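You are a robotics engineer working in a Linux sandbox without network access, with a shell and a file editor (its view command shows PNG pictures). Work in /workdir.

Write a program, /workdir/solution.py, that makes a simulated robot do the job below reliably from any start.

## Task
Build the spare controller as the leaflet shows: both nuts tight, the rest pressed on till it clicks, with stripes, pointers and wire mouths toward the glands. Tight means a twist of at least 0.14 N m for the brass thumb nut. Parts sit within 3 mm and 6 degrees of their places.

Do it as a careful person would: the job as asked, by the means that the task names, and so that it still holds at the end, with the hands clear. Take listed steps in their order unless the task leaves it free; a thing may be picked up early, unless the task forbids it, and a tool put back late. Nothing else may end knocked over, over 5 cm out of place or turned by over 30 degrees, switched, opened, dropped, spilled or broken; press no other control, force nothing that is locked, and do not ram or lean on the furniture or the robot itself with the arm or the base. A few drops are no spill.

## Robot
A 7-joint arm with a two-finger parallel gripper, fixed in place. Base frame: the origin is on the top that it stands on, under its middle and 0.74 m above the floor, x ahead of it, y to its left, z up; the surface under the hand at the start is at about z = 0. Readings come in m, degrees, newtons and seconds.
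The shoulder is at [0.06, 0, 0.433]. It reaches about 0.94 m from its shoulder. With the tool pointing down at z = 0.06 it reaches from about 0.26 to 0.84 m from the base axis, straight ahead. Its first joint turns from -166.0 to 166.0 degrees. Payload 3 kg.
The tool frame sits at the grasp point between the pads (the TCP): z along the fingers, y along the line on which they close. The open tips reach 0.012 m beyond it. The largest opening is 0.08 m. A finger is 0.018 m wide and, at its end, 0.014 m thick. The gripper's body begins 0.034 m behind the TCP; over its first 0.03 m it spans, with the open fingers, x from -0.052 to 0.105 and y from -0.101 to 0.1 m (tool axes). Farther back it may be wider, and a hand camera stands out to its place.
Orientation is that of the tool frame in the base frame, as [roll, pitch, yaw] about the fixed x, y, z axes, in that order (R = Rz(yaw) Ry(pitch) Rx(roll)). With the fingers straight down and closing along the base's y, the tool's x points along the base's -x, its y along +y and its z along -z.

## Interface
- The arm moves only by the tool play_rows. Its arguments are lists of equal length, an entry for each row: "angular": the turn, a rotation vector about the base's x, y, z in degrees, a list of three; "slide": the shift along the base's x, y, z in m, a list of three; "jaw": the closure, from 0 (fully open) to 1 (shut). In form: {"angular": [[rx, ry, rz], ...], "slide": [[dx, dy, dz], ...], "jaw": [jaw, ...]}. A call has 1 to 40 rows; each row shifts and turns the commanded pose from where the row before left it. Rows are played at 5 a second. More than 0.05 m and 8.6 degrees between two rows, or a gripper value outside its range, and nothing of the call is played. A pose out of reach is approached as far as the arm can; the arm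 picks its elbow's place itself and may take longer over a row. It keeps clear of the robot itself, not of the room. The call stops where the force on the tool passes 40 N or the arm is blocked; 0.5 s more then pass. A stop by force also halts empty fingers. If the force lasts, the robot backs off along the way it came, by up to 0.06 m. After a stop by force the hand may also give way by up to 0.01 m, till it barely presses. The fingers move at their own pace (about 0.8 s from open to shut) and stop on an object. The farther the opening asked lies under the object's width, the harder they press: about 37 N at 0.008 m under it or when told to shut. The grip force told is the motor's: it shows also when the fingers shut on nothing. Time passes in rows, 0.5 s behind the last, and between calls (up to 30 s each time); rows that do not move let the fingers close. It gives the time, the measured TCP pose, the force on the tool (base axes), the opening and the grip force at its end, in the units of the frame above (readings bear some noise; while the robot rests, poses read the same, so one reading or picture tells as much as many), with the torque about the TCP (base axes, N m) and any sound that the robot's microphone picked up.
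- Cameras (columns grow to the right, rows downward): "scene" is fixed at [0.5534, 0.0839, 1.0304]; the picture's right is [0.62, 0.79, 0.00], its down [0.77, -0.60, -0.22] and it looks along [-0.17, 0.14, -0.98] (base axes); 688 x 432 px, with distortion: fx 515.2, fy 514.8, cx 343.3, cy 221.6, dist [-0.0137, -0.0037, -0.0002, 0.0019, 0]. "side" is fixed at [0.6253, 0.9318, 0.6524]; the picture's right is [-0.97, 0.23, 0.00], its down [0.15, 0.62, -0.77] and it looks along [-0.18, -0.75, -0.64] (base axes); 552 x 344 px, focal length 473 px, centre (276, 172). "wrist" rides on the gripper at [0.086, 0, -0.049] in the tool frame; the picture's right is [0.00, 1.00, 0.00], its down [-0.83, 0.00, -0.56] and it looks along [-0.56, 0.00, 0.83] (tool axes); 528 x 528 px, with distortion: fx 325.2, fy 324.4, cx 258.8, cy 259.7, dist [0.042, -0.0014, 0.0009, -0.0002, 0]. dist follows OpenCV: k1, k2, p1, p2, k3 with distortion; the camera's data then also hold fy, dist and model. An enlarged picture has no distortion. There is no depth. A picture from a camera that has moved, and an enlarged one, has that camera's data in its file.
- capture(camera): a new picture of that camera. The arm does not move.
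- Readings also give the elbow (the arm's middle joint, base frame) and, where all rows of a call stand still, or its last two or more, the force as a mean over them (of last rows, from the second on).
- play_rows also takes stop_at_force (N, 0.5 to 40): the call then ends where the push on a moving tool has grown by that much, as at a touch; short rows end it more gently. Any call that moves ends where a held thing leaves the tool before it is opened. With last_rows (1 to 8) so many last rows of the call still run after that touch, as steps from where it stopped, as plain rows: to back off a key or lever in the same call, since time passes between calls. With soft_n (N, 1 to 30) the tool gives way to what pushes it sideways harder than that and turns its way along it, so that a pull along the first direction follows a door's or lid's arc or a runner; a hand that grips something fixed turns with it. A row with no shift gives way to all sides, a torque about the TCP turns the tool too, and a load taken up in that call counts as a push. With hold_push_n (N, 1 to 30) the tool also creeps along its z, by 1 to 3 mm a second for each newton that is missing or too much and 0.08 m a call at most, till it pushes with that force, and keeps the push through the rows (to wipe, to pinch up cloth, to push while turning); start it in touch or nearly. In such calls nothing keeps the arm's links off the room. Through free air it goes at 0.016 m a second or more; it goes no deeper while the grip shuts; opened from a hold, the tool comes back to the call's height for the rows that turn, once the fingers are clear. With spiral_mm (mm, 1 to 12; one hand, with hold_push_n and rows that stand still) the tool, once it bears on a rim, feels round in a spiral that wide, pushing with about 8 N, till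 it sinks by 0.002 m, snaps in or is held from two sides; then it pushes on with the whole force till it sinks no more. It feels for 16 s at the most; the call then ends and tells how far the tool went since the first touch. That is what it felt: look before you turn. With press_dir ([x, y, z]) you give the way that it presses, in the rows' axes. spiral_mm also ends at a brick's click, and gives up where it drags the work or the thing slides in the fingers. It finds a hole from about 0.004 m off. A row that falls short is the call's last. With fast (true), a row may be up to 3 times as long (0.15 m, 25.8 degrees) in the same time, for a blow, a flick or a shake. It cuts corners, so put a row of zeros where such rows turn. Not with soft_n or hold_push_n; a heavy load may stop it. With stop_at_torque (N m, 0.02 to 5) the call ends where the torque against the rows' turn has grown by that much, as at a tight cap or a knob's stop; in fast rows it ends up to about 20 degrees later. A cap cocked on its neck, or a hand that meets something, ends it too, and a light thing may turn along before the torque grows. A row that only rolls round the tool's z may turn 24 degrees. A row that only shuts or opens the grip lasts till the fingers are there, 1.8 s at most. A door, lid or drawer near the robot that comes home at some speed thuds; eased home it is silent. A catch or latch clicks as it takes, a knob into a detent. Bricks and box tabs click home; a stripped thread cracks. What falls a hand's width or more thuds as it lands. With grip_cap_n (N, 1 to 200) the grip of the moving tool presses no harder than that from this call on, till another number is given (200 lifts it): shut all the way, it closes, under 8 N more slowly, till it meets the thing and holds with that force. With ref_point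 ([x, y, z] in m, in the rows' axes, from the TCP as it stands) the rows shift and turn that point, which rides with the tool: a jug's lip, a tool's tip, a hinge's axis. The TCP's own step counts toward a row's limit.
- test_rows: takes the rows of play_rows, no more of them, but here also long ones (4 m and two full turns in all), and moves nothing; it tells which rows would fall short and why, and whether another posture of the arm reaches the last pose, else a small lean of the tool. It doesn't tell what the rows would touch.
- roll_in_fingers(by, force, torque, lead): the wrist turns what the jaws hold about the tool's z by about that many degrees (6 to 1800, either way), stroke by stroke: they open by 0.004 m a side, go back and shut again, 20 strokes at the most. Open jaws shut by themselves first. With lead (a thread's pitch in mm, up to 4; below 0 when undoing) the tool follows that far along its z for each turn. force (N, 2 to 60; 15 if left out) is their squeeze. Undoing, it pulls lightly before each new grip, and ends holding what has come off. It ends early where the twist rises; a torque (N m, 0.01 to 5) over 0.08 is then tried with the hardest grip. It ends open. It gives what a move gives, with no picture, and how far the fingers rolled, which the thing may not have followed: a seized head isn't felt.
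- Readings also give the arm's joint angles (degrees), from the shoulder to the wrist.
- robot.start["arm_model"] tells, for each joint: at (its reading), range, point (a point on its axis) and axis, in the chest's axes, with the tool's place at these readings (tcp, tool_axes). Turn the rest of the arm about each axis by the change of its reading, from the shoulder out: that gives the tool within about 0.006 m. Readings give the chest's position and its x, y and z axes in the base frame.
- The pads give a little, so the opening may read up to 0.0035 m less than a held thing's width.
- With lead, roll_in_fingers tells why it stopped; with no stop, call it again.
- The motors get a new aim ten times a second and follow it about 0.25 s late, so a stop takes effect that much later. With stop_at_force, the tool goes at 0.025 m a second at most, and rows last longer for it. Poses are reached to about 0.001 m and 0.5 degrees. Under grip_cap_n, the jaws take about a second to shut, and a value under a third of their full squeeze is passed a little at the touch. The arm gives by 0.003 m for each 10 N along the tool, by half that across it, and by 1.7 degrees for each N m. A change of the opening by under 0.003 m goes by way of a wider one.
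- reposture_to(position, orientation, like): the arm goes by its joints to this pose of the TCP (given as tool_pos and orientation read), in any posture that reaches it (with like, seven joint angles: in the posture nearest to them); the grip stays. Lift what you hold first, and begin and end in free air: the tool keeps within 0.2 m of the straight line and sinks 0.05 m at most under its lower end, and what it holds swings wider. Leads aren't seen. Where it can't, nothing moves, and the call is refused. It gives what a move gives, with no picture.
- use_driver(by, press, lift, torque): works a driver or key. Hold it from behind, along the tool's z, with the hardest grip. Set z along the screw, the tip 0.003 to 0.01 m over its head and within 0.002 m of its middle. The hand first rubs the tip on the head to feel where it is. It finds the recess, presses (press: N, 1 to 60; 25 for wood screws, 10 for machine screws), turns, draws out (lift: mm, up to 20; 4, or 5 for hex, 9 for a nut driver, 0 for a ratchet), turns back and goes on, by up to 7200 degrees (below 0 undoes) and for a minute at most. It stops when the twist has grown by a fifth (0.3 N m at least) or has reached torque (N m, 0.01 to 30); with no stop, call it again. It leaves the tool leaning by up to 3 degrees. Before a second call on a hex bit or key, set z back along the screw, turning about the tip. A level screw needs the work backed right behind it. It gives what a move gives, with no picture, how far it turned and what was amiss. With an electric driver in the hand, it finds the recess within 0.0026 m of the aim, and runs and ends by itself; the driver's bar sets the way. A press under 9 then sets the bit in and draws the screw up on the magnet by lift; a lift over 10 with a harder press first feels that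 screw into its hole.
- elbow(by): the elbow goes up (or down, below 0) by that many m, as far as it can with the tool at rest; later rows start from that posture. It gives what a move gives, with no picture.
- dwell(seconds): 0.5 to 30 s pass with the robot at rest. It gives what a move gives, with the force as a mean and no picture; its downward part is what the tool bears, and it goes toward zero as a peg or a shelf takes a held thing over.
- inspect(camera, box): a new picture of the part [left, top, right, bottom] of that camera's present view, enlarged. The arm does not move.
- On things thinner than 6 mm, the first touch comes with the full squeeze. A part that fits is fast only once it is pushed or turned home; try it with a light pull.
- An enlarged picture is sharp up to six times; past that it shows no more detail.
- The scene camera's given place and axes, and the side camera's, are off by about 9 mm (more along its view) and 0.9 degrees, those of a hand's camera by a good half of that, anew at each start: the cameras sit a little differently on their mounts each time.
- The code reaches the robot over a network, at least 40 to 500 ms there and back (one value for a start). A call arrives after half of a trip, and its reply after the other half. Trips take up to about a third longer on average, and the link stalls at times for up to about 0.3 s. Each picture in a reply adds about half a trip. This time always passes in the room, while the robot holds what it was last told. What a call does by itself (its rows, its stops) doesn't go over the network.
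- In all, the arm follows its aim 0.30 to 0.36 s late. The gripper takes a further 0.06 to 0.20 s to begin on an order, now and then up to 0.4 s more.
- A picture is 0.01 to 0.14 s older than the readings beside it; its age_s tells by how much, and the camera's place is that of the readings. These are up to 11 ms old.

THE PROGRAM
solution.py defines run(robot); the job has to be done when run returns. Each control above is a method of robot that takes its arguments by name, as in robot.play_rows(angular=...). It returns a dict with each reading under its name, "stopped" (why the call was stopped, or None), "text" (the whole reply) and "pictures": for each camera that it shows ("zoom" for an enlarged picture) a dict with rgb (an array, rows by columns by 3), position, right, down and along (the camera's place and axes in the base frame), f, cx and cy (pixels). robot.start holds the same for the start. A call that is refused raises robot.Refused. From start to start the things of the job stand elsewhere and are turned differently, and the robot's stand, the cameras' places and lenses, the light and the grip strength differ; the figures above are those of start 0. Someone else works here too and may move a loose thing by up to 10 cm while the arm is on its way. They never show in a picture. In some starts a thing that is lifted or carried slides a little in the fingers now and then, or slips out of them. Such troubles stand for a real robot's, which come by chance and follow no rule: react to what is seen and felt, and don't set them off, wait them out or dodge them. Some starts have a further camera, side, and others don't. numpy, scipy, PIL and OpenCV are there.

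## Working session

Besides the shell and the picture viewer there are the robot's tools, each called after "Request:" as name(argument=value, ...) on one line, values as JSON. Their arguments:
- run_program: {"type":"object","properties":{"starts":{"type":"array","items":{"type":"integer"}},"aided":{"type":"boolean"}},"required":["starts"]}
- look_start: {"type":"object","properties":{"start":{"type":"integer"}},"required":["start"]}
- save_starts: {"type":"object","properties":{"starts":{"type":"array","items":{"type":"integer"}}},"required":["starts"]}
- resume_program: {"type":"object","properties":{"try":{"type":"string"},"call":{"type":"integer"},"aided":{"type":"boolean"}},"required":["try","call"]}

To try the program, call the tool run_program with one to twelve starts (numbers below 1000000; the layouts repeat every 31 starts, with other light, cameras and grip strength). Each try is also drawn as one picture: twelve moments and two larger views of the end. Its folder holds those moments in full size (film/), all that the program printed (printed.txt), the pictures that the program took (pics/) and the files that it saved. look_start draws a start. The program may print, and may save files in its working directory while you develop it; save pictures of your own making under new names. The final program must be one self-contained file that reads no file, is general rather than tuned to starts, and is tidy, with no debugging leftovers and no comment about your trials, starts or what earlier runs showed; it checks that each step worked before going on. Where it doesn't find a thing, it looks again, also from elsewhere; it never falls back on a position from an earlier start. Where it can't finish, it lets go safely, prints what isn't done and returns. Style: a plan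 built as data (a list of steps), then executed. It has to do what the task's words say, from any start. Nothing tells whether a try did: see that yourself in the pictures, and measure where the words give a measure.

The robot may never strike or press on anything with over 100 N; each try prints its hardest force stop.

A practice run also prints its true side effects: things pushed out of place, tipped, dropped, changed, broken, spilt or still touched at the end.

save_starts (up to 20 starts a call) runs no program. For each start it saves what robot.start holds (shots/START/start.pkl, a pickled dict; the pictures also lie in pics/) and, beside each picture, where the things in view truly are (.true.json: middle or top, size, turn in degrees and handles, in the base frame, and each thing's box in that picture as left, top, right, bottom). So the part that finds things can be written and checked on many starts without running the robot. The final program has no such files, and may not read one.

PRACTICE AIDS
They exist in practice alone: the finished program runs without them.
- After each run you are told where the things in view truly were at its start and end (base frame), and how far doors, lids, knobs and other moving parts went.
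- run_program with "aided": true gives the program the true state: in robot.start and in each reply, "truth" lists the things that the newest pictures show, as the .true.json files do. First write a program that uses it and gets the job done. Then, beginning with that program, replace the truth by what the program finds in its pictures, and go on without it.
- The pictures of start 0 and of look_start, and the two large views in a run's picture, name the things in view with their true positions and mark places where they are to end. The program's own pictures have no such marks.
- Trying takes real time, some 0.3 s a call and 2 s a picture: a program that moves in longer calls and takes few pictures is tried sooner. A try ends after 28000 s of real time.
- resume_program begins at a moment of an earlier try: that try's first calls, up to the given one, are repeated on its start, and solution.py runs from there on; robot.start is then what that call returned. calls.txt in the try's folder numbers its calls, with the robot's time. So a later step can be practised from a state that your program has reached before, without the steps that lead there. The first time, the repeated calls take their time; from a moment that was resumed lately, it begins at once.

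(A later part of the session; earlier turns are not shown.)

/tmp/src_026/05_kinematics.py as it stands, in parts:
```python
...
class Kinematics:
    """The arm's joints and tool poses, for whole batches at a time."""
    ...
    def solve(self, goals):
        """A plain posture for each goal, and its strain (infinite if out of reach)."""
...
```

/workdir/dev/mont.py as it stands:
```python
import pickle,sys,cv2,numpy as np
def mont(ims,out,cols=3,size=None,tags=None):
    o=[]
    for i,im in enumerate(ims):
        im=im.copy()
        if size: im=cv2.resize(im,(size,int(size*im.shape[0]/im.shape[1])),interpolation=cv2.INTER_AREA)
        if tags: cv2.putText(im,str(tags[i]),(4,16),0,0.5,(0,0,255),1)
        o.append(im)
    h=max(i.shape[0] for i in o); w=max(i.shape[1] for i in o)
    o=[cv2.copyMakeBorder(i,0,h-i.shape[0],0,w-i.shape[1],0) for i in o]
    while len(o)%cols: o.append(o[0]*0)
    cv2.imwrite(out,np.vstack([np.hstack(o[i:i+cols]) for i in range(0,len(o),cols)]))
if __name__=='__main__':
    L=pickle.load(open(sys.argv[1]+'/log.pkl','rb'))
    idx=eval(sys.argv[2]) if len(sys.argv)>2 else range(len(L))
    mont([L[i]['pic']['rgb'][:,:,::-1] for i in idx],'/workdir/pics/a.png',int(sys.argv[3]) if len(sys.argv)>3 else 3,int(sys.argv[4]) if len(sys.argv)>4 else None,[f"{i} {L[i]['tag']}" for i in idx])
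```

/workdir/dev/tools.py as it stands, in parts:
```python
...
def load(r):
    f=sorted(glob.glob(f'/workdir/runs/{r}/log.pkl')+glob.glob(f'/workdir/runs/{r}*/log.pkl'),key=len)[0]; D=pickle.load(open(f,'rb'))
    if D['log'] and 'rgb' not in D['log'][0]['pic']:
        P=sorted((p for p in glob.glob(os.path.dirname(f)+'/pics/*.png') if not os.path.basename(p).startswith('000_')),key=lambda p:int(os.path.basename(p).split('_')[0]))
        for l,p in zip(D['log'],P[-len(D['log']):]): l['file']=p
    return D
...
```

```bash
cd /workdir; dev/st 026_start98 "both nuts" | grep -v -e ROLL -e ' let_go ' -e 'pick 1 {g200}' | cut -c1-170 | head -120
```

```text
>> STEP both nuts tight 453
>> grasp thumb nut [559. 203. 9.] 1.4 lean 0 w 19 bite 7.3 spare 6.0 
>> grasp thumb nut [500. 231. 9.] 1.4 lean 0 w 19 bite 7.3 spare 6.0 
>> confirm thumb nut [-0.2 -0.2 0. -0. 0. 0.1] 0.38 2.12 err [-0.7 -0.1 -0.9] yaw 0 tilt 0/0
171 473 pick 17 {s4} [561.7 204.9 23.5] t0 F[0.2, -0.8, 0.8] w30.9 
>> move seat
>> hold thumb nut moved [ 1. 0.2 -0.7 0. -0. 0. ] 0.44 lean 0 err [-0.1 -1.2 0.4] yaw 0 tilt 0/0
>> move seat
177 485 enter/come_down 13 {s5} [483.2 324.9 56. ] t0 F[0.4, -0.1, -0.2] w17.8 
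178 487 enter 18 {s4} [483.1 324. 52.1] t0 F[-0.3, 0.1, -0.6] w17.8 stopped in row 8: F
179 495 enter 3 {SPIRAL 10 4} [483.1 323.3 46.6] t1 F[1.1, 0.6, 1.3] w17.8 went: [-0.0001, -0.0001, 0.0] | SANK
>> enter thumb nut True [-0.3 -1. 5.8 0.7 -0.5 -0.3]
184 504 screw 1 {g200} [481.6 321. 105.8] t0 F[-0.5, 0.4, -0.6] w30.2 
185 508 screw/come_down 16 {s5} [481.6 320.6 45.8] t0 F[0.2, -0.5, -0.3] w30.2 
189 669 screw 2 [482.2 321. 43.9] t1 F[0.5, 0.2, 0.1] w30.3 
192 757 screw 1 {g200} [482. 320.8 43.8] t1 F[0.4, 0.6, 0.5] w33.8 
193 759 screw 8 [482.2 320.7 104.4] t1 F[-0.1, 0.0, -0.8] w33.8 
>> seated thumb nut 2 True [ 0.3 0.6 0.2 -0.2 -1. 2.4] 0.36 1.88 err [0. 0.3 0.4] yaw 0 tilt 1/0 
>> grasp thumb nut [500. 231. 9.] 1.4 lean 0 w 19 bite 7.3 spare 6.0 
>> confirm thumb nut [-0.2 -0. 0. 0. -0. 0.1] 0.35 2.1 err [-0. -0. -1.] yaw 0 tilt 0/0
203 783 pick 16 {s4} [503.6 231.8 23.2] t0 F[0.4, 0.3, 0.3] w30.7 
>> both nuts tight: the thumb nut has slipped out of the fingers
>> study brass [503. 231. 15.] thumb nut [494. 191. 9.] t180 err [-0.5 0.2 -0.9] yaw 0 tilt 180/180 like 1.73 sup 0.34
>> grasp thumb nut [494. 191. 9.] 18.0 lean 180 w 19 bite 7.3 spare 6.0 ROUGH
215 816 pick/go reposture_to [493.9 191.4 73.3] t0 F[-0.5, -0.7, -1.2] w0.0 
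>> confirm thumb nut [-0.1 0.1 0. -0. 0. -0.4] 0.42 2.12 err [-0.6 0.2 -0.9] yaw 0 tilt 180/180
219 825 pick 17 {s4} [493.7 191.1 12.8] t0 F[-0.3, 0.5, -0.2] w31.2 
220 826 pick 1 {g15} [493.6 191.1 12.7] t0 F[0.2, 0.4, -0.6] w18.5 
>> move table
224 838 set_down 13 {s4} [173.1 481.9 27.8] t0 F[0.1, -0.4, -0.4] w18.5 
225 843 set_down 21 {s2.5} [172.2 482.2 12.8] t0 F[-1.2, 0.7, 0.4] w18.5 stopped in row 17: F
>> study brass [172. 482. 9.] thumb nut [172. 482. 9.] t180 like 1.82 sup 0.3
>> grasp thumb nut [172. 482. 9.] 18.0 lean -180 w 19 bite 7.3 spare 6.0 ROUGH
237 874 pick/go reposture_to [172.2 482.3 73.3] t0 F[0.4, -0.1, -0.1] w28.4 
>> confirm thumb nut [-0.5 0.3 0. 0. 0. 0.4] 0.41 2.1 
241 883 pick 16 {s4} [171.3 482.3 13.6] t0 F[0.6, 0.1, -1.4] w30.5 
242 885 pick 1 {g15} [171.3 482.3 13.5] t0 F[0.1, -0.9, -0.1] w18.3 
>> move table
246 895 set_down 13 {s4} [167. 477. 28.8] t0 F[0.1, 0.1, -0.3] w18.3 
247 899 set_down 21 {s2.5} [167. 476.9 13.4] t0 F[0.5, -1.0, 0.6] w18.3 stopped in row 18: F
257 921 study/go reposture_to [223.2 504.6 152.4] t0 F[0.1, 1.4, 0.8] w28.5 
>> study brass [167. 477. 9.] thumb nut [167. 477. 9.] t180 err [-0.6 0.3 -1.1] yaw 0 tilt 180/180 like 1.90 sup 0.34
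>> grasp thumb nut [167. 477. 9.] 18.0 lean -180 w 19 bite 7.3 spare 6.0 ROUGH
260 934 pick/go reposture_to [167.8 477.8 73.4] t0 F[-0.2, -0.3, -0.4] w28.5 
>> confirm thumb nut [-0.1 -0.1 0. -0. 0. 0.4] 0.41 2.13 err [-0.7 0.2 -1.1] yaw 0 tilt 180/180
264 944 pick 16 {s4} [167.6 477.3 13.5] t0 F[-0.7, -0.5, 0.3] w30.1 
265 945 pick 1 {g15} [167.5 477.3 13.3] t0 F[-0.3, 0.0, -0.5] w18.1 
>> move table
269 955 set_down 13 {s4} [157.7 463.1 28.8] t0 F[-0.2, -0.5, -0.1] w18.1 
270 959 set_down 21 {s2.5} [157.7 463.1 13.2] t0 F[0.8, 0.5, 0.5] w18.1 stopped in row 18: F
>> study brass [158. 463. 9.] thumb nut [157. 463. 9.] t180 like 1.57 sup 0.36
>> grasp thumb nut [157. 463. 9.] 18.0 lean -180 w 19 bite 7.3 spare 6.0 ROUGH
>> confirm thumb nut [-0.2 0.4 0. 0. 0. -0. ] 0.39 2.09 
286 998 pick 17 {s4} [157. 463.4 12.7] t0 F[0.1, 0.3, -0.2] w30.4 
287 1000 pick 1 {g15} [157. 463.4 12.7] t0 F[0.1, -0.2, 0.5] w18.2 
>> move table
291 1010 set_down 13 {s4} [148. 472. 27.2] t0 F[-1.3, -0.7, 0.2] w18.2 
292 1014 set_down 21 {s2.5} [147.5 472.4 12.6] t0 F[0.2, 0.1, -0.7] w18.2 stopped in row 18: F
>> study brass [148. 472. 9.] thumb nut [147. 473. 9.] t180 err [-0.6 -0.2 -0.8] yaw 0 tilt 180/180 like 1.83 sup 0.32
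>> grasp thumb nut [147. 473. 9.] 18.0 lean 180 w 19 bite 7.3 spare 6.0 ROUGH
304 1041 pick/go reposture_to [147.7 473.1 74.1] t0 F[0.2, 0.1, -0.2] w28.1 
>> confirm thumb nut [ 0.1 0.3 0. 0. -0. -0.7] 0.39 1.88 err [-0.5 0. -0.8] yaw 0 tilt 180/180
308 1050 pick 16 {s4} [147.2 472.2 14.4] t0 F[0.0, 0.6, -0.3] w31.3 
309 1052 pick 1 {g15} [147.3 472.2 14.3] t0 F[-0.1, -0.1, -0.2] w18.4 
>> move table
313 1062 set_down 13 {s4} [142.4 477.2 29.2] t0 F[0.7, -0.7, 0.3] w18.4 
314 1066 set_down 21 {s2.5} [141.7 476.7 14.2] t0 F[0.0, -0.3, 0.5] w18.4 stopped in row 18: F
>> study brass [142. 477. 9.] thumb nut [142. 477. 9.] t180 err [ 0.3 -0.2 -1. ] yaw 0 tilt 180/180 like 1.85 sup 0.33
>> grasp thumb nut [142. 477. 9.] 18.0 lean -180 w 19 bite 7.3 spare 6.0 ROUGH
326 1095 pick/go reposture_to [142.3 476.6 73.1] t0 F[0.2, 0.5, 0.0] w28.0 
>> confirm thumb nut [-0.4 -0.1 0. -0. 0. -0.1] 0.43 2.11 err [-0.2 -0.3 -1. ] yaw 0 tilt 180/180
330 1104 pick 17 {s4} [141.6 477.3 12.8] t0 F[-0.2, 0.8, 0.3] w30.5 
331 1106 pick 1 {g15} [141.6 477.3 12.8] t0 F[0.0, 0.6, -1.0] w18.4 
>> move table
335 1115 set_down 13 {s4} [132.7 478. 27.8] t0 F[-0.1, 0.0, -0.6] w18.4 
336 1120 set_down 21 {s2.5} [132.1 478.5 12.5] t0 F[0.3, 0.1, -0.8] w18.4 stopped in row 18: F
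346 1142 study/go reposture_to [136. 540. 152.5] t0 F[0.4, 0.2, -1.1] w28.2 
>> study brass [132. 478. 9.] thumb nut [132. 478. 9.] t180 err [-0.2 -0. -1. ] yaw 0 tilt 180/180 like 1.88 sup 0.33
>> grasp thumb nut [132. 478. 9.] 18.0 lean -180 w 19 bite 7.3 spare 6.0 ROUGH
349 1155 pick/go reposture_to [132.3 477.9 72.9] t0 F[0.3, 0.9, 0.2] w28.2 
>> confirm thumb nut [-0. -0.1 0. -0. -0. 0.1] 0.43 2.11 err [-0.2 -0.1 -1. ] yaw 0 tilt 180/180
353 1164 pick 16 {s4} [132. 478.3 13.1] t0 F[-0.4, 0.2, -0.8] w31.4 
354 1166 pick 1 {g15} [132. 478.2 12.9] t0 F[0.1, -0.2, -0.7] w18.3 
>> move table
358 1176 set_down 13 {s4} [112.7 517.9 28.1] t0 F[-0.1, 0.2, 0.0] w18.3 
359 1180 set_down 21 {s2.5} [112.5 517.7 13.1] t0 F[-0.2, 0.4, -0.1] w18.3 stopped in row 18: F
>> study brass [113. 518. 9.] thumb nut [112. 518. 9.] t180 like 1.72 sup 0.35
>> grasp thumb nut [112. 518. 9.] 18.0 lean 180 w 19 bite 8.8 spare 6.0 ROUGH
>> confirm thumb nut [-0.2 -0.4 0. -0. -0. 0.4] 0.44 2.11 
374 1214 pick 16 {s4} [112.1 517. 14.1] t0 F[0.3, 0.1, -0.6] w31.1 
375 1216 pick 1 {g15} [112.1 516.9 13.9] t0 F[0.2, 0.3, 0.2] w17.9 
>> move table
379 1225 set_down 13 {s4} [ 98. 517.5 29.3] t0 F[0.1, -0.6, 0.2] w17.9 
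380 1230 set_down 21 {s2.5} [ 97.9 517.4 13.7] t0 F[-0.7, -0.6, 0.7] w17.9 stopped in row 18: F
>> study brass [ 98. 518. 9.] thumb nut [ 98. 518. 9.] t180 err [-0.1 -0.2 -0.8] yaw 0 tilt 180/180 like 1.68 sup 0.33
>> grasp thumb nut [ 98. 518. 9.] 18.0 lean -180 w 19 bite 8.8 spare 6.0 ROUGH
392 1258 pick/go reposture_to [ 98. 518.3 73.3] t0 F[-0.2, -0.4, 0.0] w27.8 
>> confirm thumb nut [-0.8 -0.1 0. -0. 0. 0.2] 0.41 2.09 err [-0.9 -0.3 -0.8] yaw 0 tilt 180/180
396 1268 pick 16 {s4} [ 97.3 517.2 13.3] t0 F[0.3, -0.1, 0.7] w31.1 
397 1270 pick 1 {g15} [ 97.3 517.2 13.2] t0 F[0.7, -0.1, -0.3] w18.2 
>> move table
401 1279 set_down 13 {s4} [ 72.3 532.1 28.5] t0 F[0.4, -0.1, 0.7] w18.2 
402 1283 set_down 21 {s2.5} [ 72.5 532.3 13.5] t0 F[0.0, -0.4, 0.0] w18.2 stopped in row 17: F
>> study brass [ 73. 533. 10.] thumb nut [ 72. 533. 9.] t180 err [-0.8 0.5 -0.7] yaw 0 tilt 180/180 like 1.91 sup 0.31
>> grasp thumb nut [ 72. 533. 9.] 18.0 lean -180 w 19 bite 8.8 spare 6.0 ROUGH
>> confirm thumb nut [-0.5 -0.2 0. 0. 0. -0.2] 0.38 2.09 err [-1.3 0.3 -0.7] yaw 0 tilt 180/180
417 1318 pick 16 {s4} [ 71.5 533.4 13.2] t0 F[-0.6, -0.3, -0.3] w31.0 
418 1320 pick 1 {g15} [ 71.5 533.4 13.1] t0 F[0.0, -0.1, -0.1] w17.9 
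>> move table
422 1329 set_down 13 {s4} [ 82.1 513. 28. ] t0 F[0.2, 0.2, -1.2] w17.9 
423 1333 set_down 21 {s2.5} [ 82.2 512.5 13.2] t0 F[-0.5, 0.5, 0.6] w17.9 stopped in row 17: F
433 1354 study/go reposture_to [138. 539.9 153. ] t0 F[0.1, 0.2, 0.3] w27.9 
>> study brass [ 82. 513. 9.] thumb nut [ 82. 513. 9.] t180 err [-0.5 0.3 -0.9] yaw 0 tilt 180/180 like 1.87 sup 0.34
>> grasp thumb nut [ 82. 513. 9.] 18.0 lean 180 w 19 bite 7.3 spare 6.0 ROUGH
>> confirm thumb nut [ 0.3 -0.3 0. 0. -0. -0.1] 0.4 2.07 err [-0.2 0. -0.9] yaw 0 tilt 180/180
439 1370 pick 16 {s4} [ 82.2 513.4 13.8] t0 F[-0.1, -0.6, -0.5] w31.1 
440 1372 pick 1 {g15} [ 82.2 513.3 13.6] t0 F[-0.4, 0.1, 0.6] w18.3 
>> move table
444 1382 set_down 13 {s4} [ 96.9 522.5 28.4] t0 F[-0.8, 0.9, 0.4] w18.3 
445 1386 set_down 21 {s2.5} [ 96.8 523.3 13.7] t0 F[0.5, -0.4, 0.4] w18.3 stopped in row 17: F
```

```bash
cd /workdir; awk '$1>=259 && $1<=303 && $1 ~ /^[0-9]+$/' runs/026_start94/full.txt | cut -c1-420 | grep -v -e 'study/go' | head -40
```

```text
263 1173 pick/go 24  [328.3 215.8  79.6] t45 F[-0.6, 0.5, -0.2] w30.3  ## J[120, 62, -36, 161, 26, -25, -90] T[-0.02, 0.01, 0.0] g0.0
264 1174 pick 1 {'grip_cap_n': 200} [328.3 215.7  79.5] t45 F[-0.3, 0.6, -0.2] w26.6  ## J[120, 62, -36, 161, 26, -25, -90] T[0.02, 0.0, 0.02] g0.0
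266 1178 pick/come_down 9 {'stop_at_force': 5} [328.2 215.6  50.1] t45 F[0.7, 0.7, 0.9] w26.6  ## J[123, 71, -40, 159, 10, -25, -70] T[0.0, 0.0, 0.01] g0.0
267 1181 pick 16 {'stop_at_force': 4} [328.4 215.7  43.7] t45 F[-0.2, 0.0, 0.1] w26.6  ## J[124, 73, -40, 158, 6, -25, -66] T[-0.03, 0.01, 0.01] g0.1
299 1264 pick/go 31  [330.5 216.2 101.4] t15 F[0.8, -0.1, 0.3] w26.6  ## J[63, 28, -6, 160, 43, -17, 30] T[-0.02, 0.03, -0.01] g0.0
300 1265 pick/go 3  [330.5 216.2 101.4] t15 F[-0.9, -0.5, -0.4] w26.6  ## J[63, 28, -6, 160, 43, -17, 30] T[-0.01, 0.0, 0.02] g0.2
301 1267 pick/go 3  [330.5 216.2 101.4] t15 F[-0.6, 0.2, 0.6] w26.6  ## J[63, 28, -6, 160, 43, -17, 30] T[-0.02, 0.0, -0.04] g0.0
302 1270 withdraw/go 12  [360.9 235.  354.8] t0 F[-0.5, 0.2, -0.9] w26.6  ## J[71, -27, -34, 154, -19, 51, 20] T[0.04, 0.01, 0.02] g0.0
303 1272 withdraw/go reposture_to  [360.  235.4 330.1] t0 F[0.0, 0.0, -0.3] w26.6  ## J[36, -20, 3, 157, 1, 44, 4] T[0.04, 0.0, -0.02] g0.1
```

```bash
cd /workdir; dev/st 026_start96 "three-way" | cut -c1-200 | head -50;  awk '$1>=503 && $1<=509 && $1 ~ /^[0-9]+$/' runs/026_start96/full.txt | cut -c1-420
```

```text
>> STEP three-way plug 1728
>> grasp 3-way plug [522. 290. 16.] 2.5 lean -0 w 14 bite 7.3 spare 4.0 
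504 1738 pick/go reposture_to [524.8 288.3 88. ] t0 F[0.0, 0.7, -0.3] w20.2 
505 1740 pick 1 {g200} [524.7 288.3 87.8] t0 F[0.2, -0.1, 0.7] w21.9 
>> confirm 3-way plug [ 0. 0.4 -0. -0. -0. -0.1] 0.6 2.16 err [-0.1 1. -0.1] yaw -0 tilt 0/0
508 1747 pick 16 {s4} [525. 287.7 38.3] t0 F[-0.5, -0.8, 1.5] w21.9 stopped in row 13: F
>> three-way plug: the 3-way plug wasn't caught by the fingers
>> study green [522. 290. 15.] 3-way plug [522. 290. 16.] t0 err [0. 1.2 0. ] yaw -0 tilt 0/0 like 2.07 sup 0.46
>> grasp 3-way plug [522. 290. 16.] 2.5 lean 0 w 14 bite 7.3 spare 4.0 
517 1772 pick/go reposture_to [524.3 288.4 88.2] t0 F[-0.2, -1.2, -0.1] w21.9 
518 1773 pick 1 {g200} [524.2 288.5 88. ] t0 F[1.5, 0.1, 0.0] w21.9 
>> confirm 3-way plug [ 0.4 -1.4 -0. 0. 0. 0.1] 0.63 2.16 err [ 0.4 -0.2 0. ] yaw -0 tilt 0/0
521 1779 pick 16 {s4} [523.9 287.5 38.3] t0 F[0.1, -0.4, 2.2] w21.9 stopped in row 12: F
>> three-way plug: the 3-way plug wasn't caught by the fingers
>> study green [522. 289. 15.] 3-way plug [522. 289. 16.] t0 err [ 0.3 0.5 -0. ] yaw -0 tilt 0/0 like 2.04 sup 0.48
>> grasp 3-way plug [522. 289. 16.] 7.2 lean 30 w 14 bite 7.5 spare 4.0 
530 1803 pick 1 {g200} [529.6 284.9 87.2] t30 F[1.0, -0.4, 0.9] w21.9 
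>> confirm 3-way plug [-0.6 0.6 0. -0. -0. -0.1] 0.56 2.17 err [-0.3 1.1 -0. ] yaw -0 tilt 0/0
534 1811 pick 16 {s4} [528.4 285.1 32.9] t30 F[-0.5, 0.8, 1.7] w21.9 stopped in row 14: F
>> three-way plug: the 3-way plug wasn't caught by the fingers
>> study green [522. 290. 15.] 3-way plug [522. 290. 16.] t0 err [-0.2 0.7 -0.1] yaw -0 tilt 0/0 like 2.10 sup 0.47
>> grasp 3-way plug [522. 290. 16.] 7.5 lean -0 w 14 bite 7.3 spare 4.0 
543 1837 pick/go reposture_to [524.2 287.8 88. ] t0 F[-0.1, -0.6, -1.4] w21.9 
544 1838 pick 1 {g200} [524.3 287.8 88. ] t0 F[-0.4, 0.1, 0.9] w21.9 
>> confirm 3-way plug [ 0.1 0.4 -0. -0. -0. -0.1] 0.6 2.16 err [-0.1 1.1 -0.1] yaw -0 tilt 0/0
549 1847 pick 16 {s4} [525.3 289.3 38.4] t0 F[0.0, -0.9, 0.4] w21.9 stopped in row 12: F
>> three-way plug: the 3-way plug wasn't caught by the fingers
>> study green [522. 290. 15.] 3-way plug [522. 290. 16.] t0 err [ 0.1 1.1 -0.1] yaw -0 tilt 0/0 like 2.08 sup 0.46
>> grasp 3-way plug [522. 290. 16.] 7.5 lean -0 w 14 bite 7.3 spare 4.0 
558 1873 pick/go reposture_to [524.9 288.5 87.5] t0 F[0.6, 0.1, -0.1] w21.9 
559 1874 pick 1 {g200} [524.9 288.6 87.5] t0 F[-0.1, -1.4, 0.3] w21.9 
>> confirm 3-way plug [-0.1 -1.1 0. 0. 0. -0.1] 0.62 2.16 err [-0. -0. -0.1] yaw -0 tilt 0/0
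562 1881 pick 16 {s4} [525.2 287.6 38.4] t0 F[0.3, -0.4, 0.1] w21.8 stopped in row 13: F
>> three-way plug: the 3-way plug wasn't caught by the fingers
>> Not done: three-way plug; four-way plug; both knobs; last check
>> end 140 pictures 2245 s real 196 s cpu 468 MB
503 1736 pick/go 33  [523.9 288.2  88.1] t0 F[-0.8, -0.3, 0.2] w20.2  ## J[56, 41, -20, 122, 35, 23, 36] T[0.03, -0.02, 0.0] g0.0
504 1738 pick/go reposture_to  [524.8 288.3  88. ] t0 F[0.0, 0.7, -0.3] w20.2  ## J[32, 38, 0, 124, 1, 18, 60] T[-0.01, 0.02, 0.01] g0.1
505 1740 pick 1 {'grip_cap_n': 200} [524.7 288.3  87.8] t0 F[0.2, -0.1, 0.7] w21.9  ## J[32, 38, 0, 124, 1, 18, 60] T[0.0, 0.03, 0.02] g0.0
507 1743 pick/come_down 9 {'stop_at_force': 5} [524.5 288.3  58.4] t0 F[-0.3, -0.5, 0.3] w21.9  ## J[32, 42, 0, 122, 1, 16, 59] T[-0.01, 0.01, -0.02] g0.0
508 1747 pick 16 {'stop_at_force': 4} [525.  287.7  38.3] t0 F[-0.5, -0.8, 1.5] w21.9 stopped in row 13: the force on the tool changed by as much as was asked; the commanded pose now lies on the row's line, as far along as the tool got ## J[32, 45, 0, 120, 1, 15, 59] T[0.0, 0.01, 0.0] g0.1
509 1749 study/go 6  [524.  289.6 155.4] t0 F[-0.8, -0.2, 0.2] w21.9  ## J[33, 28, -1, 127, 1, 25, 60] T[-0.04, -0.02, -0.06] g0.2
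```

```bash
cd /workdir/dev; export OMP_NUM_THREADS=1; cat tools.py | head -40; cat > /tmp/a.py <<'E'
from e import *
D=load('026_start94'); K=Kinematics(D['start']); print(D['start']['arm_model']['range'])
for l in D['log']:
    if 255<=l['n']<=300 and l['tool'] is not None:
        j,s=K.solve([l['tool']]); print(l['n'],l['tag'],l['tool'][:3,3].round(),l['tool'][:3,2].round(2),l['tool'][:3,0].round(2),j.round(),s.round(1))
E
cp /tmp/a.py ./z.py; python3 z.py; awk '$1>=247 && $1<=301 && $1 ~ /^[0-9]+$/' ../runs/026_start94/full.txt | cut -c1-220 | sed 's/F\[[^]]*\]//; s/T\[.*//'
```

```text
import sys,glob,pickle,os
sys.path.insert(0,'/workdir/dev')
from mont import mont
def use(g,*pats):
    for f in sorted(glob.glob('/workdir/src/*.py')):
        if not pats or os.path.basename(f)[:2] in pats: exec(compile(open(f).read(),f,'exec'),g)
use(globals(),'01','02','03')
np.set_printoptions(precision=2,suppress=True,linewidth=200)
def load(r):
    f=sorted(glob.glob(f'/workdir/runs/{r}/log.pkl')+glob.glob(f'/workdir/runs/{r}*/log.pkl'),key=len)[0]; D=pickle.load(open(f,'rb'))
    if D['log'] and 'rgb' not in D['log'][0]['pic']:
        P=sorted((p for p in glob.glob(os.path.dirname(f)+'/pics/*.png') if not os.path.basename(p).startswith('000_')),key=lambda p:int(os.path.basename(p).split('_')[0]))
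        for l,p in zip(D['log'],P[-len(D['log']):]): l['file']=p
    return D
def pic_of(l):
    p=dict(l['pic']); p['rgb']=cv2.imdecode(p['rgb'],1) if 'rgb' in p else cv2.imread(l['file'])[:,:,::-1].copy(); return p
def draw(view,items,zoom=1,crop=None):
    im=cv2.resize(view.rgb[:,:,::-1],None,fx=zoom,fy=zoom,interpolation=cv2.INTER_CUBIC).copy()
    for shape,pose in items:
        p,s,a,_=shape.edges_seen(apply(inverse(pose),view.eye))
        for u in (view.project(apply(pose,p))+.5)*zoom-.5:
            if abs(u).max()<5000: cv2.circle(im,tuple(int(round(x*8)) for x in u),4,(255,0,255),-1,cv2.LINE_AA,3)
    if crop:
        shape,pose=items[0]; c=(view.project(apply(pose,shape.middle))*zoom).astype(int); r=int(shape.radius*crop*view.scale(pose[:3,3])*zoom)
        im=cv2.getRectSubPix(im,(2*r,2*r),(float(c[0]),float(c[1])))
    return im
def measure(make,par,free,groups,reaches=(3,2,1.5,1,.7,.5),spacing=1.0,mount=None):
    """groups: list of [pose, views, spread]; fits the named dims"""
    par=dict(par); free=list(free); p0=np.array([par[k] for k in free],float); n=len(free); guess=[g[0] for g in groups]
    for reach in reaches:
        sh=Shape(make(par),spacing); D=[]; E0=ENDS(sh.solids); P=sh.edges.points; dv=E0[:,1]-E0[:,0]
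        t=np.clip(np.einsum('nej,ej->ne',P[:,None]-E0[:,0],dv)/(dv**2).sum(1),0,1); eo=np.linalg.norm(E0[:,0]+t[...,None]*dv-P[:,None],axis=2).argmin(1); pw=t[np.arange(len(P)),eo]
        for k in free:
            d=(ENDS(make({**par,k:par[k]+.01}))-E0)[eo]/.01
            D.append(d[:,0]+(d[:,1]-d[:,0])*pw[:,None])
        D=np.array(D).reshape(n,-1,3); S=[[EdgeSearch(v,sh,g[0],reach) for v in g[1]] for g in groups]; dp=np.zeros(n); cur=np.array([par[k] for k in free],float)
        from scipy.spatial import cKDTree
        tree=cKDTree(P)
        for ss in S:
            for s in ss: s.seen=tree.query(s.points)[1] if len(s.points) else np.zeros(0,int)
[[-164.0, 164.0], [-99.0, 99.0], [-164.0, 164.0], [6.0, 174.0], [-164.0, 164.0], [-33.0, 179.0], [-209.0, 119.0]]
248 1141 study/go 4  [400.8 198.5 155.5] t0  w30.3  ## J[18, 13, 10, 156, -11, 11, 16] 
249 1143 study/go 6  [415.3 296.  194.1] t0  w30.3  ## J[29, 13, 10, 145, -6, 23, 44] 
251 1146 recover/go 7  [383.  288.9 318.7] t0  w30.3  ## J[30, -10, 12, 148, 2, 42, 70] 
253 1149 recover/go 11  [384.5 102.5 318.1] t0  w30.3  ## J[27, -27, -10, 164, -7, 43, -8] 
255 1154 recover/go 20  [487.6 232.6 316.5] t0  w30.3  ## J[48, -1, -19, 138, 0, 43, -121] 
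257 1157 study/go 7  [402.9 213.6 164. ] t0  w30.3  ## J[48, 12, -13, 154, 12, 14, -157] 
259 1160 study/go 12  [273.1 303.  175.9] t20  w30.3  ## J[54, 11, 1, 148, -3, 42, -182] 
261 1165 study/go 17  [326.9 105.6 177.5] t20  w30.3  ## J[33, 0, -14, 166, 28, 32, -158] 
263 1173 pick/go 24  [328.3 215.8  79.6] t45  w30.3  ## J[120, 62, -36, 161, 26, -25, -90] 
264 1174 pick 1 {'grip_cap_n': 200} [328.3 215.7  79.5] t45  w26.6  ## J[120, 62, -36, 161, 26, -25, -90] 
266 1178 pick/come_down 9 {'stop_at_force': 5} [328.2 215.6  50.1] t45  w26.6  ## J[123, 71, -40, 159, 10, -25, -70] 
267 1181 pick 16 {'stop_at_force': 4} [328.4 215.7  43.7] t45  w26.6  ## J[124, 73, -40, 158, 6, -25, -66] 
268 1183 study/go 6  [329.1 214.5 160.4] t45  w26.6  ## J[136, 53, -60, 172, 0, -18, -77] 
269 1189 study/go 21  [406.7 212.5 198.6] t0  w26.6  ## J[43, 6, -11, 155, 3, 20, -151] 
270 1190 study/go 3  [406.7 212.5 198.6] t0  w26.6  ## J[43, 6, -11, 155, 3, 20, -151] 
271 1191 study/go 3  [406.7 212.5 198.6] t0  w26.6  ## J[43, 6, -11, 155, 3, 20, -151] 
272 1194 study/go 12  [276.6 301.8 211.9] t20  w26.6  ## J[52, 5, 3, 148, -3, 47, -183] 
273 1196 study/go 3  [276.7 301.8 211.9] t20  w26.6  ## J[52, 5, 3, 148, -3, 47, -183] 
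274 1197 study/go 3  [276.7 301.8 211.9] t20  w26.6  ## J[52, 5, 3, 148, -3, 47, -183] 
275 1204 study/go 29  [326.6 185.4 247. ] t20  w26.6  ## J[39, -16, 7, 174, 66, 7, -79] 
276 1205 study/go 3  [326.6 185.4 247. ] t20  w26.6  ## J[39, -16, 7, 174, 66, 7, -79] 
277 1206 study/go 3  [326.6 185.4 247. ] t20  w26.6  ## J[39, -16, 7, 174, 66, 7, -79] 
278 1209 study/go 7  [441.  167.  212.3] t20  w26.6  ## J[29, 4, -5, 153, 54, 23, -117] 
279 1210 study/go 3  [440.9 167.1 212.4] t20  w26.6  ## J[29, 4, -5, 153, 54, 23, -117] 
280 1211 study/go 3  [440.9 167.1 212.4] t20  w26.6  ## J[29, 4, -5, 153, 54, 23, -117] 
281 1218 study/go 29  [241.9 257.9 212.2] t20  w26.6  ## J[45, -4, 14, 160, -14, 42, -199] 
282 1219 study/go 3  [242.  257.9 212.1] t20  w26.6  ## J[45, -4, 14, 160, -14, 42, -199] 
283 1220 study/go 3  [242.  257.9 212.2] t20  w26.6  ## J[45, -4, 14, 160, -14, 42, -199] 
284 1224 study/go 16  [386.9 312.9 212.1] t20  w26.6  ## J[34, 14, 6, 135, 16, 47, -152] 
285 1226 study/go 3  [386.8 312.9 212.1] t20  w26.6  ## J[34, 14, 6, 135, 16, 47, -152] 
286 1227 study/go 3  [386.8 312.9 212.2] t20  w26.6  ## J[34, 14, 6, 135, 16, 47, -152] 
287 1232 study/go 21  [264.1 276.  218.9] t0  w26.6  ## J[43, -7, 12, 166, 4, 21, -9] 
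288 1234 study/go 3  [264.1 276.  218.9] t0  w26.6  ## J[43, -7, 12, 166, 4, 21, -9] 
289 1235 study/go 3  [264.1 276.  218.9] t0  w26.6  ## J[43, -7, 12, 166, 4, 21, -9] 
290 1237 study/go 8  [404.3 135.5 216.8] t0  w26.6  ## J[28, -3, -7, 162, -1, 21, -8] 
291 1238 study/go 3  [404.3 135.6 216.8] t0  w26.6  ## J[28, -3, -7, 162, -1, 21, -8] 
292 1240 study/go 3  [404.3 135.6 216.8] t0  w26.6  ## J[28, -3, -7, 162, -1, 21, -8] 
293 1243 study/go 11  [284.8 245.1 197.8] t0  w26.6  ## J[34, -4, 14, 168, 3, 15, 75] 
295 1245 study/go 7  [434.8 247.6 217.9] t0  w26.6  ## J[25, 7, 8, 147, -2, 26, 95] 
297 1254 study/go 38  [387.  114.3 212.4] t20  w26.6  ## J[8, 1, 9, 153, 8, 45, -169] 
299 1264 pick/go 31  [330.5 216.2 101.4] t15  w26.6  ## J[63, 28, -6, 160, 43, -17, 30] 
300 1265 pick/go 3  [330.5 216.2 101.4] t15  w26.6  ## J[63, 28, -6, 160, 43, -17, 30] 
301 1267 pick/go 3  [330.5 216.2 101.4] t15  w26.6  ## J[63, 28, -6, 160, 43, -17, 30] 
```

```bash
cd /workdir; grep -n -E '^ *26[3-8]\b' runs/026_start94/calls.txt | cut -c1-400; head -3 runs/026_start94/calls.txt | cut -c1-300; grep -h -v '^>>' runs/02[46]*/full.txt | sed 's/ ##.*//' | grep -o -P 'w[0-9.]+ \K.+' | tr '|' '\n' | sed -e 's/[-0-9.]\+/N/g' -e 's/^ *//' -e 's/ *$//' | sort | uniq -c | sort -rn | cut -c1-330 | head -40
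```

```text
263:263 1172.7 s play_rows
264:264 1174.2 s play_rows
265:265 1174.3 s inspect
266:266 1177.5 s play_rows
267:267 1181.4 s play_rows
268:268 1183.4 s play_rows
1 4.8 s play_rows
2 7.5 s reposture_to
3 7.5 s capture
   2020 mean force: [N, N, N]
    319 out of reach, approached as far as the arm can: row N
    249 stopped in row N: the force on the tool changed by as much as was asked; the commanded pose now lies on the row's line, as far along as the tool got
     94 strokes: N
     94 fingers rolled: N
     69 the tool went since the first touch: [N, N, N]
     62 stopped in row N: it sank and bears again, or is held from two sides; the commanded pose is now the measured one
     48 heard: snap
     16 stopped: the twist at the wrist rose to the torque asked for
     12 stopped in row N: the held thing left the tool; the commanded pose is now the measured one
      6 out of reach, approached as far as the arm can: row N (row N: the arm would meet the robot's body; short by N m and N degrees)
      5 out of reach, approached as far as the arm can: row N (row N: joint N, N at its end (N is at the shoulder); short by N m and N degrees)
      2 stopped: the grip shut on nothing
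      2 heard: pop
      1 stopped: it turns too hard, or the strokes slip, at about N N m
      1 stopped in row N: the force on the tool passed its limit at N N (the readings are from after the stop); the commanded pose is now the measured one
```

```bash
cd /workdir; grep -c 'out of reach' runs/02[46]*/full.txt; grep -h 'out of reach' runs/026*/full.txt | sed 's/F\[[^]]*\]//; s/T\[.*//; s/out of reach, approached as far as the arm can//' | cut -c1-220 | head -30; echo; grep -c reposture runs/026*/full.txt
```

```text
runs/024_start0/full.txt:56
runs/024_start32/full.txt:79
runs/024_start33/full.txt:117
runs/024_start34/full.txt:72
runs/026_start93/full.txt:0
runs/026_start94/full.txt:0
runs/026_start95/full.txt:0
runs/026_start96/full.txt:0
runs/026_start97/full.txt:6
runs/026_start98/full.txt:0
runs/026_start99/full.txt:0
101 307 study/go 10  [333.4 272.1 166.9] t14  w80.1 : row 6 (row 6: joint 5, 6 at its end (1 is at the shoulder); short by 0.007 m and 3.0 degrees) ## J[3, 37, 40, 122, 163, -33, -128] 
102 308 study/go 4  [329.9 272.  164.6] t14  w80.1 : row 1 (row 1: joint 5, 6 at its end (1 is at the shoulder); short by 0.015 m and 6.0 degrees) ## J[4, 38, 40, 122, 163, -33, -128] 
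103 309 study/go 4  [328.7 271.3 164.6] t14  w80.1 : row 1 (row 1: joint 5, 6 at its end (1 is at the shoulder); short by 0.015 m and 7.0 degrees) ## J[4, 38, 40, 123, 163, -32, -128] 
106 317 study/go 12  [216.3 136.5 155.9] t5  w80.1 : row 8 (row 8: the arm would meet the robot's body; short by 0.009 m and 3.0 degrees) ## J[32, 8, 15, 162, 162, -5, -156] 
108 319 study/go 4  [216.3 136.5 155.9] t5  w80.1 : row 1 (row 1: the arm would meet the robot's body; short by 0.028 m and 7.0 degrees) ## J[33, 8, 16, 163, 158, -5, -149] 
110 321 study/go 4  [216.3 136.5 156. ] t5  w80.1 : row 1 (row 1: the arm would meet the robot's body; short by 0.028 m and 7.0 degrees) ## J[33, 8, 18, 164, 153, -4, -142] 

runs/026_start93/full.txt:38
runs/026_start94/full.txt:17
runs/026_start95/full.txt:39
runs/026_start96/full.txt:32
runs/026_start97/full.txt:37
runs/026_start98/full.txt:36
runs/026_start99/full.txt:46
```

```bash
cd /workdir; dev/st 026_start96 "relay" | cut -c1-220;  dev/st 026_start99 "relay" | cut -c1-200 | head -60
```

```text
>> STEP relay 1420
>> grasp relay [657. 466. 11.] 20.3 lean -90 w 26 bite 8.8 spare 11.0 ROUGH
383 1432 pick/go reposture_to [658.8 461.7 84.5] t0 F[0.5, -0.2, 0.1] w26.7 
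384 1434 pick 1 {g200} [658.9 461.7 84.5] t0 F[-0.9, 0.5, -0.2] w47.9 
>> confirm relay [-0.3 -1. -0. 0. 0. 0.2] 0.55 2.13 err [ 0.7 0.2 -0.5] yaw -26 tilt 90/90
388 1443 pick 16 {s4} [658.1 461.4 23.6] t0 F[1.1, -0.5, -0.1] w47.9 
389 1445 pick 1 {g15} [658.1 461.4 23.5] t0 F[0.2, 0.7, 0.1] w32.2 
>> move table
393 1459 set_down 13 {s4} [164.6 547.1 39. ] t0 F[-0.5, -0.9, -0.8] w32.2 
394 1463 set_down 22 {s2.5} [164.9 545.1 23.6] t0 F[-0.8, 0.0, 0.8] w32.2 stopped in row 17: F
>> study orange [162. 547. 12.] relay [164. 551. 12.] t90 err [ 0.6 0.3 -0.2] yaw 82 tilt 90/90 like 2.09 sup 0.42
>> grasp relay [164. 551. 12.] 6.6 lean 90 w 18 bite 8.8 spare 6.0 
406 1491 pick/go reposture_to [161.8 545.1 84.6] t0 F[0.1, 0.5, -0.6] w42.4 
407 1492 pick 1 {g200} [161.8 545.1 84.6] t0 F[-0.2, 0.3, 0.5] w30.3 
>> confirm relay [ 0.5 -0.1 -0. -0. 0. -0.2] 0.57 0.95 err [ 1.2 0.2 -0.2] yaw 84 tilt 90/90
410 1500 pick 16 {s4} [161.2 545.4 24.1] t0 F[0.4, -0.5, -0.3] w30.3 
411 1501 pick 1 {g200} [161.2 545.4 24.1] t0 F[0.6, -0.1, -0.1] w17.4 
>> move swivel
>> hold relay moved [-1.3 0.7 0.1 0.2 0.7 0.3] 0.59 lean 89 err [-0.4 -0.2 -0.6] yaw 0 tilt 64/65
>> move swivel
416 1517 swivel/come_down 16 {s5} [481.3 254.4 27.1] t24 F[1.0, 0.4, -0.1] w17.3 
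419 1521 swivel 1 {g4} [483. 254.6 25.8] t24 F[-0.3, 0.6, 0.1] w17.9 
420 1525 swivel 24 {s10} [482.9 265.1 39. ] t21 F[-0.2, -1.1, -0.6] w17.9 stopped in row 16: F
421 1527 swivel 1 {g200} [482.9 265.1 38.9] t21 F[-0.9, -0.6, 0.1] w17.2 
422 1529 swivel 5 [481. 265.2 96.5] t21 F[-0.6, -1.0, -0.5] w17.2 
>> hold relay moved [ 4. 0.2 9.7 -0.1 21.8 0.1] 0.47 lean -22 err [-0.9 -4.7 0.3] yaw 0 tilt 42/42
>> move seat
>> hold relay moved [-0. 0. -0.1 -0. -0.3 -0. ] 0.44 lean -21 err [ 3.7 -1.2 -2.7] yaw 3 tilt 0/85
>> move seat
426 1538 enter/come_down 14 {s5} [353.9 334.8 63.1] t22 F[0.1, 0.5, -0.7] w17.2 
427 1542 press_in/enter 13 {s4} [353.7 335. 54.9] t22 F[0.5, -0.4, 1.5] w17.2 stopped in row 13: F
>> enter relay True [ 0.3 -0. 1.7 -0.2 0.2 0.1]
428 1545 press_in 14 {s24} [354.9 335.7 54.5] t22 F[0.8, 0.0, 1.4] w17.2 stopped in row 11: F
433 1554 press_with_tips 1 {g200} [357.6 333.5 121.9] t0 F[-0.7, -0.2, -1.2] w0.0 
434 1557 press_with_tips/come_down 13 {s5} [358.5 332.6 76.3] t0 F[0.2, 0.4, 0.0] w0.0 
436 1565 press_with_tips 28 {s32} [358.2 334.5 62. ] t0 F[1.1, 0.1, 1.6] w0.0 stopped in row 26: F
437 1568 press_with_tips 11 [359.7 333.8 123.9] t0 F[0.5, -0.6, -0.2] w0.0 
>> seated relay 2 True [ 1.4 1.5 -0.6 -1.1 1.6 0.5] 0.41 1.79 err [ 4.6 0.8 -4.2] yaw -89 tilt 2/90 
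>> STEP fuse 1576
>> STEP relay 1346
>> grasp relay [405. -15. 9.] 2.4 lean 90 w 24 bite 8.8 spare 6.0 
378 1354 pick/go reposture_to [404.9 -14.8 73.2] t0 F[0.5, 0.6, -0.3] w26.0 
379 1356 pick 1 {g200} [404.3 -14.8 73.1] t0 F[0.3, 0.1, -0.9] w36.2 
>> confirm relay [ 0.1 -0.2 -0. 0. 0. 0.2] 0.02 0.0 err [-71.8 45.7 -0.3] yaw 1 tilt 90/90
>> relay: the relay isn't where it was expected
395 1385 study/go reposture_to [443. 31.7 187.6] t0 F[-0.2, 0.0, 0.1] w36.2 
>> study orange [478. -59. 13.] relay [476. -60. 9.] t90 err [ 0. 0.3 -0.4] yaw 0 tilt 90/90 like 2.07 sup 0.45
>> grasp relay [476. -60. 9.] 2.3 lean 90 w 24 bite 8.8 spare 6.0 
398 1391 pick 1 {g200} [475.7 -64.4 72.4] t0 F[1.3, 1.1, 1.4] w36.2 
>> confirm relay [-0.3 0.1 0. -0. 0. 0.1] 0.56 1.93 err [-0.2 0.4 -0.4] yaw 1 tilt 90/90
401 1395 pick 17 {s4} [475.1 -61.2 40. ] t0 F[0.5, -0.3, 1.2] w36.2 stopped in row 3: F
>> relay: the relay wasn't caught by the fingers
>> study orange [476. -60. 15.] relay [476. -60. 9.] t90 err [-0.2 0.3 -0.3] yaw 1 tilt 90/90 like 1.64 sup 0.39
>> grasp relay [476. -60. 9.] 6.3 lean 90 w 24 bite 8.8 spare 6.0 
>> relay: the hand has no clear way
418 1433 study/go reposture_to [304.3 194.1 172.8] t20 F[0.6, 0.1, -0.6] w36.2 
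435 1478 study/go reposture_to [ 334.9 -261.1 196.2] t0 F[0.9, -0.1, 0.4] w36.2 
438 1483 study/go reposture_to [ 193. -325.1 191.2] t20 F[0.3, -0.6, -1.1] w36.2 
>> grasp relay [476. -60. 9.] 7.3 lean 90 w 24 bite 8.8 spare 6.0 
>> relay: the hand has no clear way
451 1511 study/go reposture_to [389.2 -19.4 162.4] t20 F[-0.1, 0.5, 0.2] w36.2 
456 1521 study/go reposture_to [426.5 95.4 172.9] t20 F[0.5, -0.6, -0.3] w36.2 
461 1534 study/go reposture_to [494.7 -64.1 180.9] t20 F[0.3, 0.6, 0.1] w36.2 
>> grasp relay [476. -60. 9.] 11.3 lean 90 w 24 bite 8.8 spare 6.0 
474 1571 pick/go reposture_to [481.7 -49.7 81.3] t0 F[0.9, -0.4, 0.6] w36.2 
475 1572 pick 1 {g200} [481.6 -49.6 81.2] t0 F[-1.1, 1.1, -0.5] w36.2 
>> confirm relay [-0. -0.2 -0. -0. 0. -0.1] 0.54 1.95 err [-0.3 0.1 -0.3] yaw 0 tilt 90/90
479 1581 pick 16 {s4} [481.3 -50.9 22.5] t0 F[0.9, 0.2, 0.0] w36.2 
480 1582 pick 1 {g200} [481.3 -50.9 22.5] t0 F[-0.1, 0.1, 0.3] w23.4 
>> move table
484 1592 set_down 14 {s4} [527.6 57. 31.5] t0 F[0.3, -0.3, -1.4] w23.4 
485 1594 set_down 15 {s2.5} [527.6 56.8 22.5] t0 F[0.2, -0.6, -0.1] w23.4 stopped in row 11: F
>> study orange [522. 48. 9.] relay [522. 49. 9.] t90 err [-0. 0.7 -0.3] yaw -0 tilt 90/90 like 2.03 sup 0.39
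>> grasp relay [522. 49. 9.] 2.3 lean 90 w 24 bite 8.8 spare 6.0 
497 1619 pick 1 {g200} [520.3 44.6 73.9] t0 F[-0.4, 0.0, 0.4] w36.4 
>> confirm relay [-0.4 -0.3 -0. 0. -0. 0.2] 0.56 2.11 err [-0.4 0.5 -0.3] yaw 0 tilt 90/90
501 1627 pick 16 {s4} [520.7 46.5 13.2] t0 F[-0.3, 0.5, -0.5] w36.4 
502 1628 pick 1 {g200} [520.6 46.5 13.1] t0 F[0.4, -0.7, -0.1] w23.3 
>> move swivel
>> hold relay moved [-0.3 0.6 4.2 0.1 2.6 0.3] 0.5 lean 87 err [-0.2 -0.5 -0.1] yaw -0 tilt 47/46
>> move swivel
507 1641 swivel/come_down 16 {s5} [295.5 329.3 37.2] t37 F[0.3, -0.3, -0.4] w23.4 
510 1645 swivel 1 {g4} [293.1 327.7 37.2] t37 F[0.4, 0.5, 0.2] w23.8 
511 1652 swivel 28 {s10} [293.7 344.5 48.6] t0 F[0.2, 0.3, 2.2] w23.8 
512 1653 swivel 1 {g200} [293.7 344.3 48.5] t0 F[-1.2, -1.2, 3.8] w23.5 
513 1655 swivel 5 [293.8 345.5 108.6] t0 F[-0.3, -0.9, 0.0] w23.5 
>> hold relay moved [ 5.2 0.1 2.3 -0.1 -7.4 0.1] 0.59 lean 7 err [-0.9 -0.5 -0.2] yaw 0 tilt 7/6
>> move seat
516 1661 go reposture_to [324.4 494.5 108.3] t8 F[-0.6, 0.3, -1.3] w23.5 
>> hold relay moved [-0.4 0. 0.2 -0.1 1.7 0. ] 0.55 lean 6 err [ 1. -0.2 -0.7] yaw 0 tilt 2/1
>> move seat
518 1665 enter/come_down 14 {s5} [326. 493.9 58.8] t6 F[0.2, 0.0, -0.6] w23.5 
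520 1668 press_in/enter 13 {s4} [325.4 494.4 55.4] t6 F[-0.4, -1.2, 0.5] w23.5 stopped in row 6: F
521 1676 press_in/enter 3 {SPIRAL 10 4} [327. 492.1 54. ] t5 F[1.4, 1.5, 0.8] w23.5 went: [0.002, -0.0025, -0.0013] | SANK
>> enter relay True [ 2.2 -2.1 5.2 0.7 0.5 0.3]
522 1680 press_in 18 {s24} [326.8 493. 48.5] t6 F[2.3, 3.2, -0.2] w23.5 heard: snap | stopped in row 17: F
523 1681 press_in/relax 3 [326.8 493.1 48.5] t5 F[-0.2, -3.7, 5.3] w23.5 
524 1683 press_in/relax 3 [326.9 492.9 48.6] t5 F[-0.5, 2.7, -1.4] w23.5 
525 1684 press_in/relax 3 [326.9 493. 48.6] t5 F[-0.2, 1.2, -0.6] w23.5 
```

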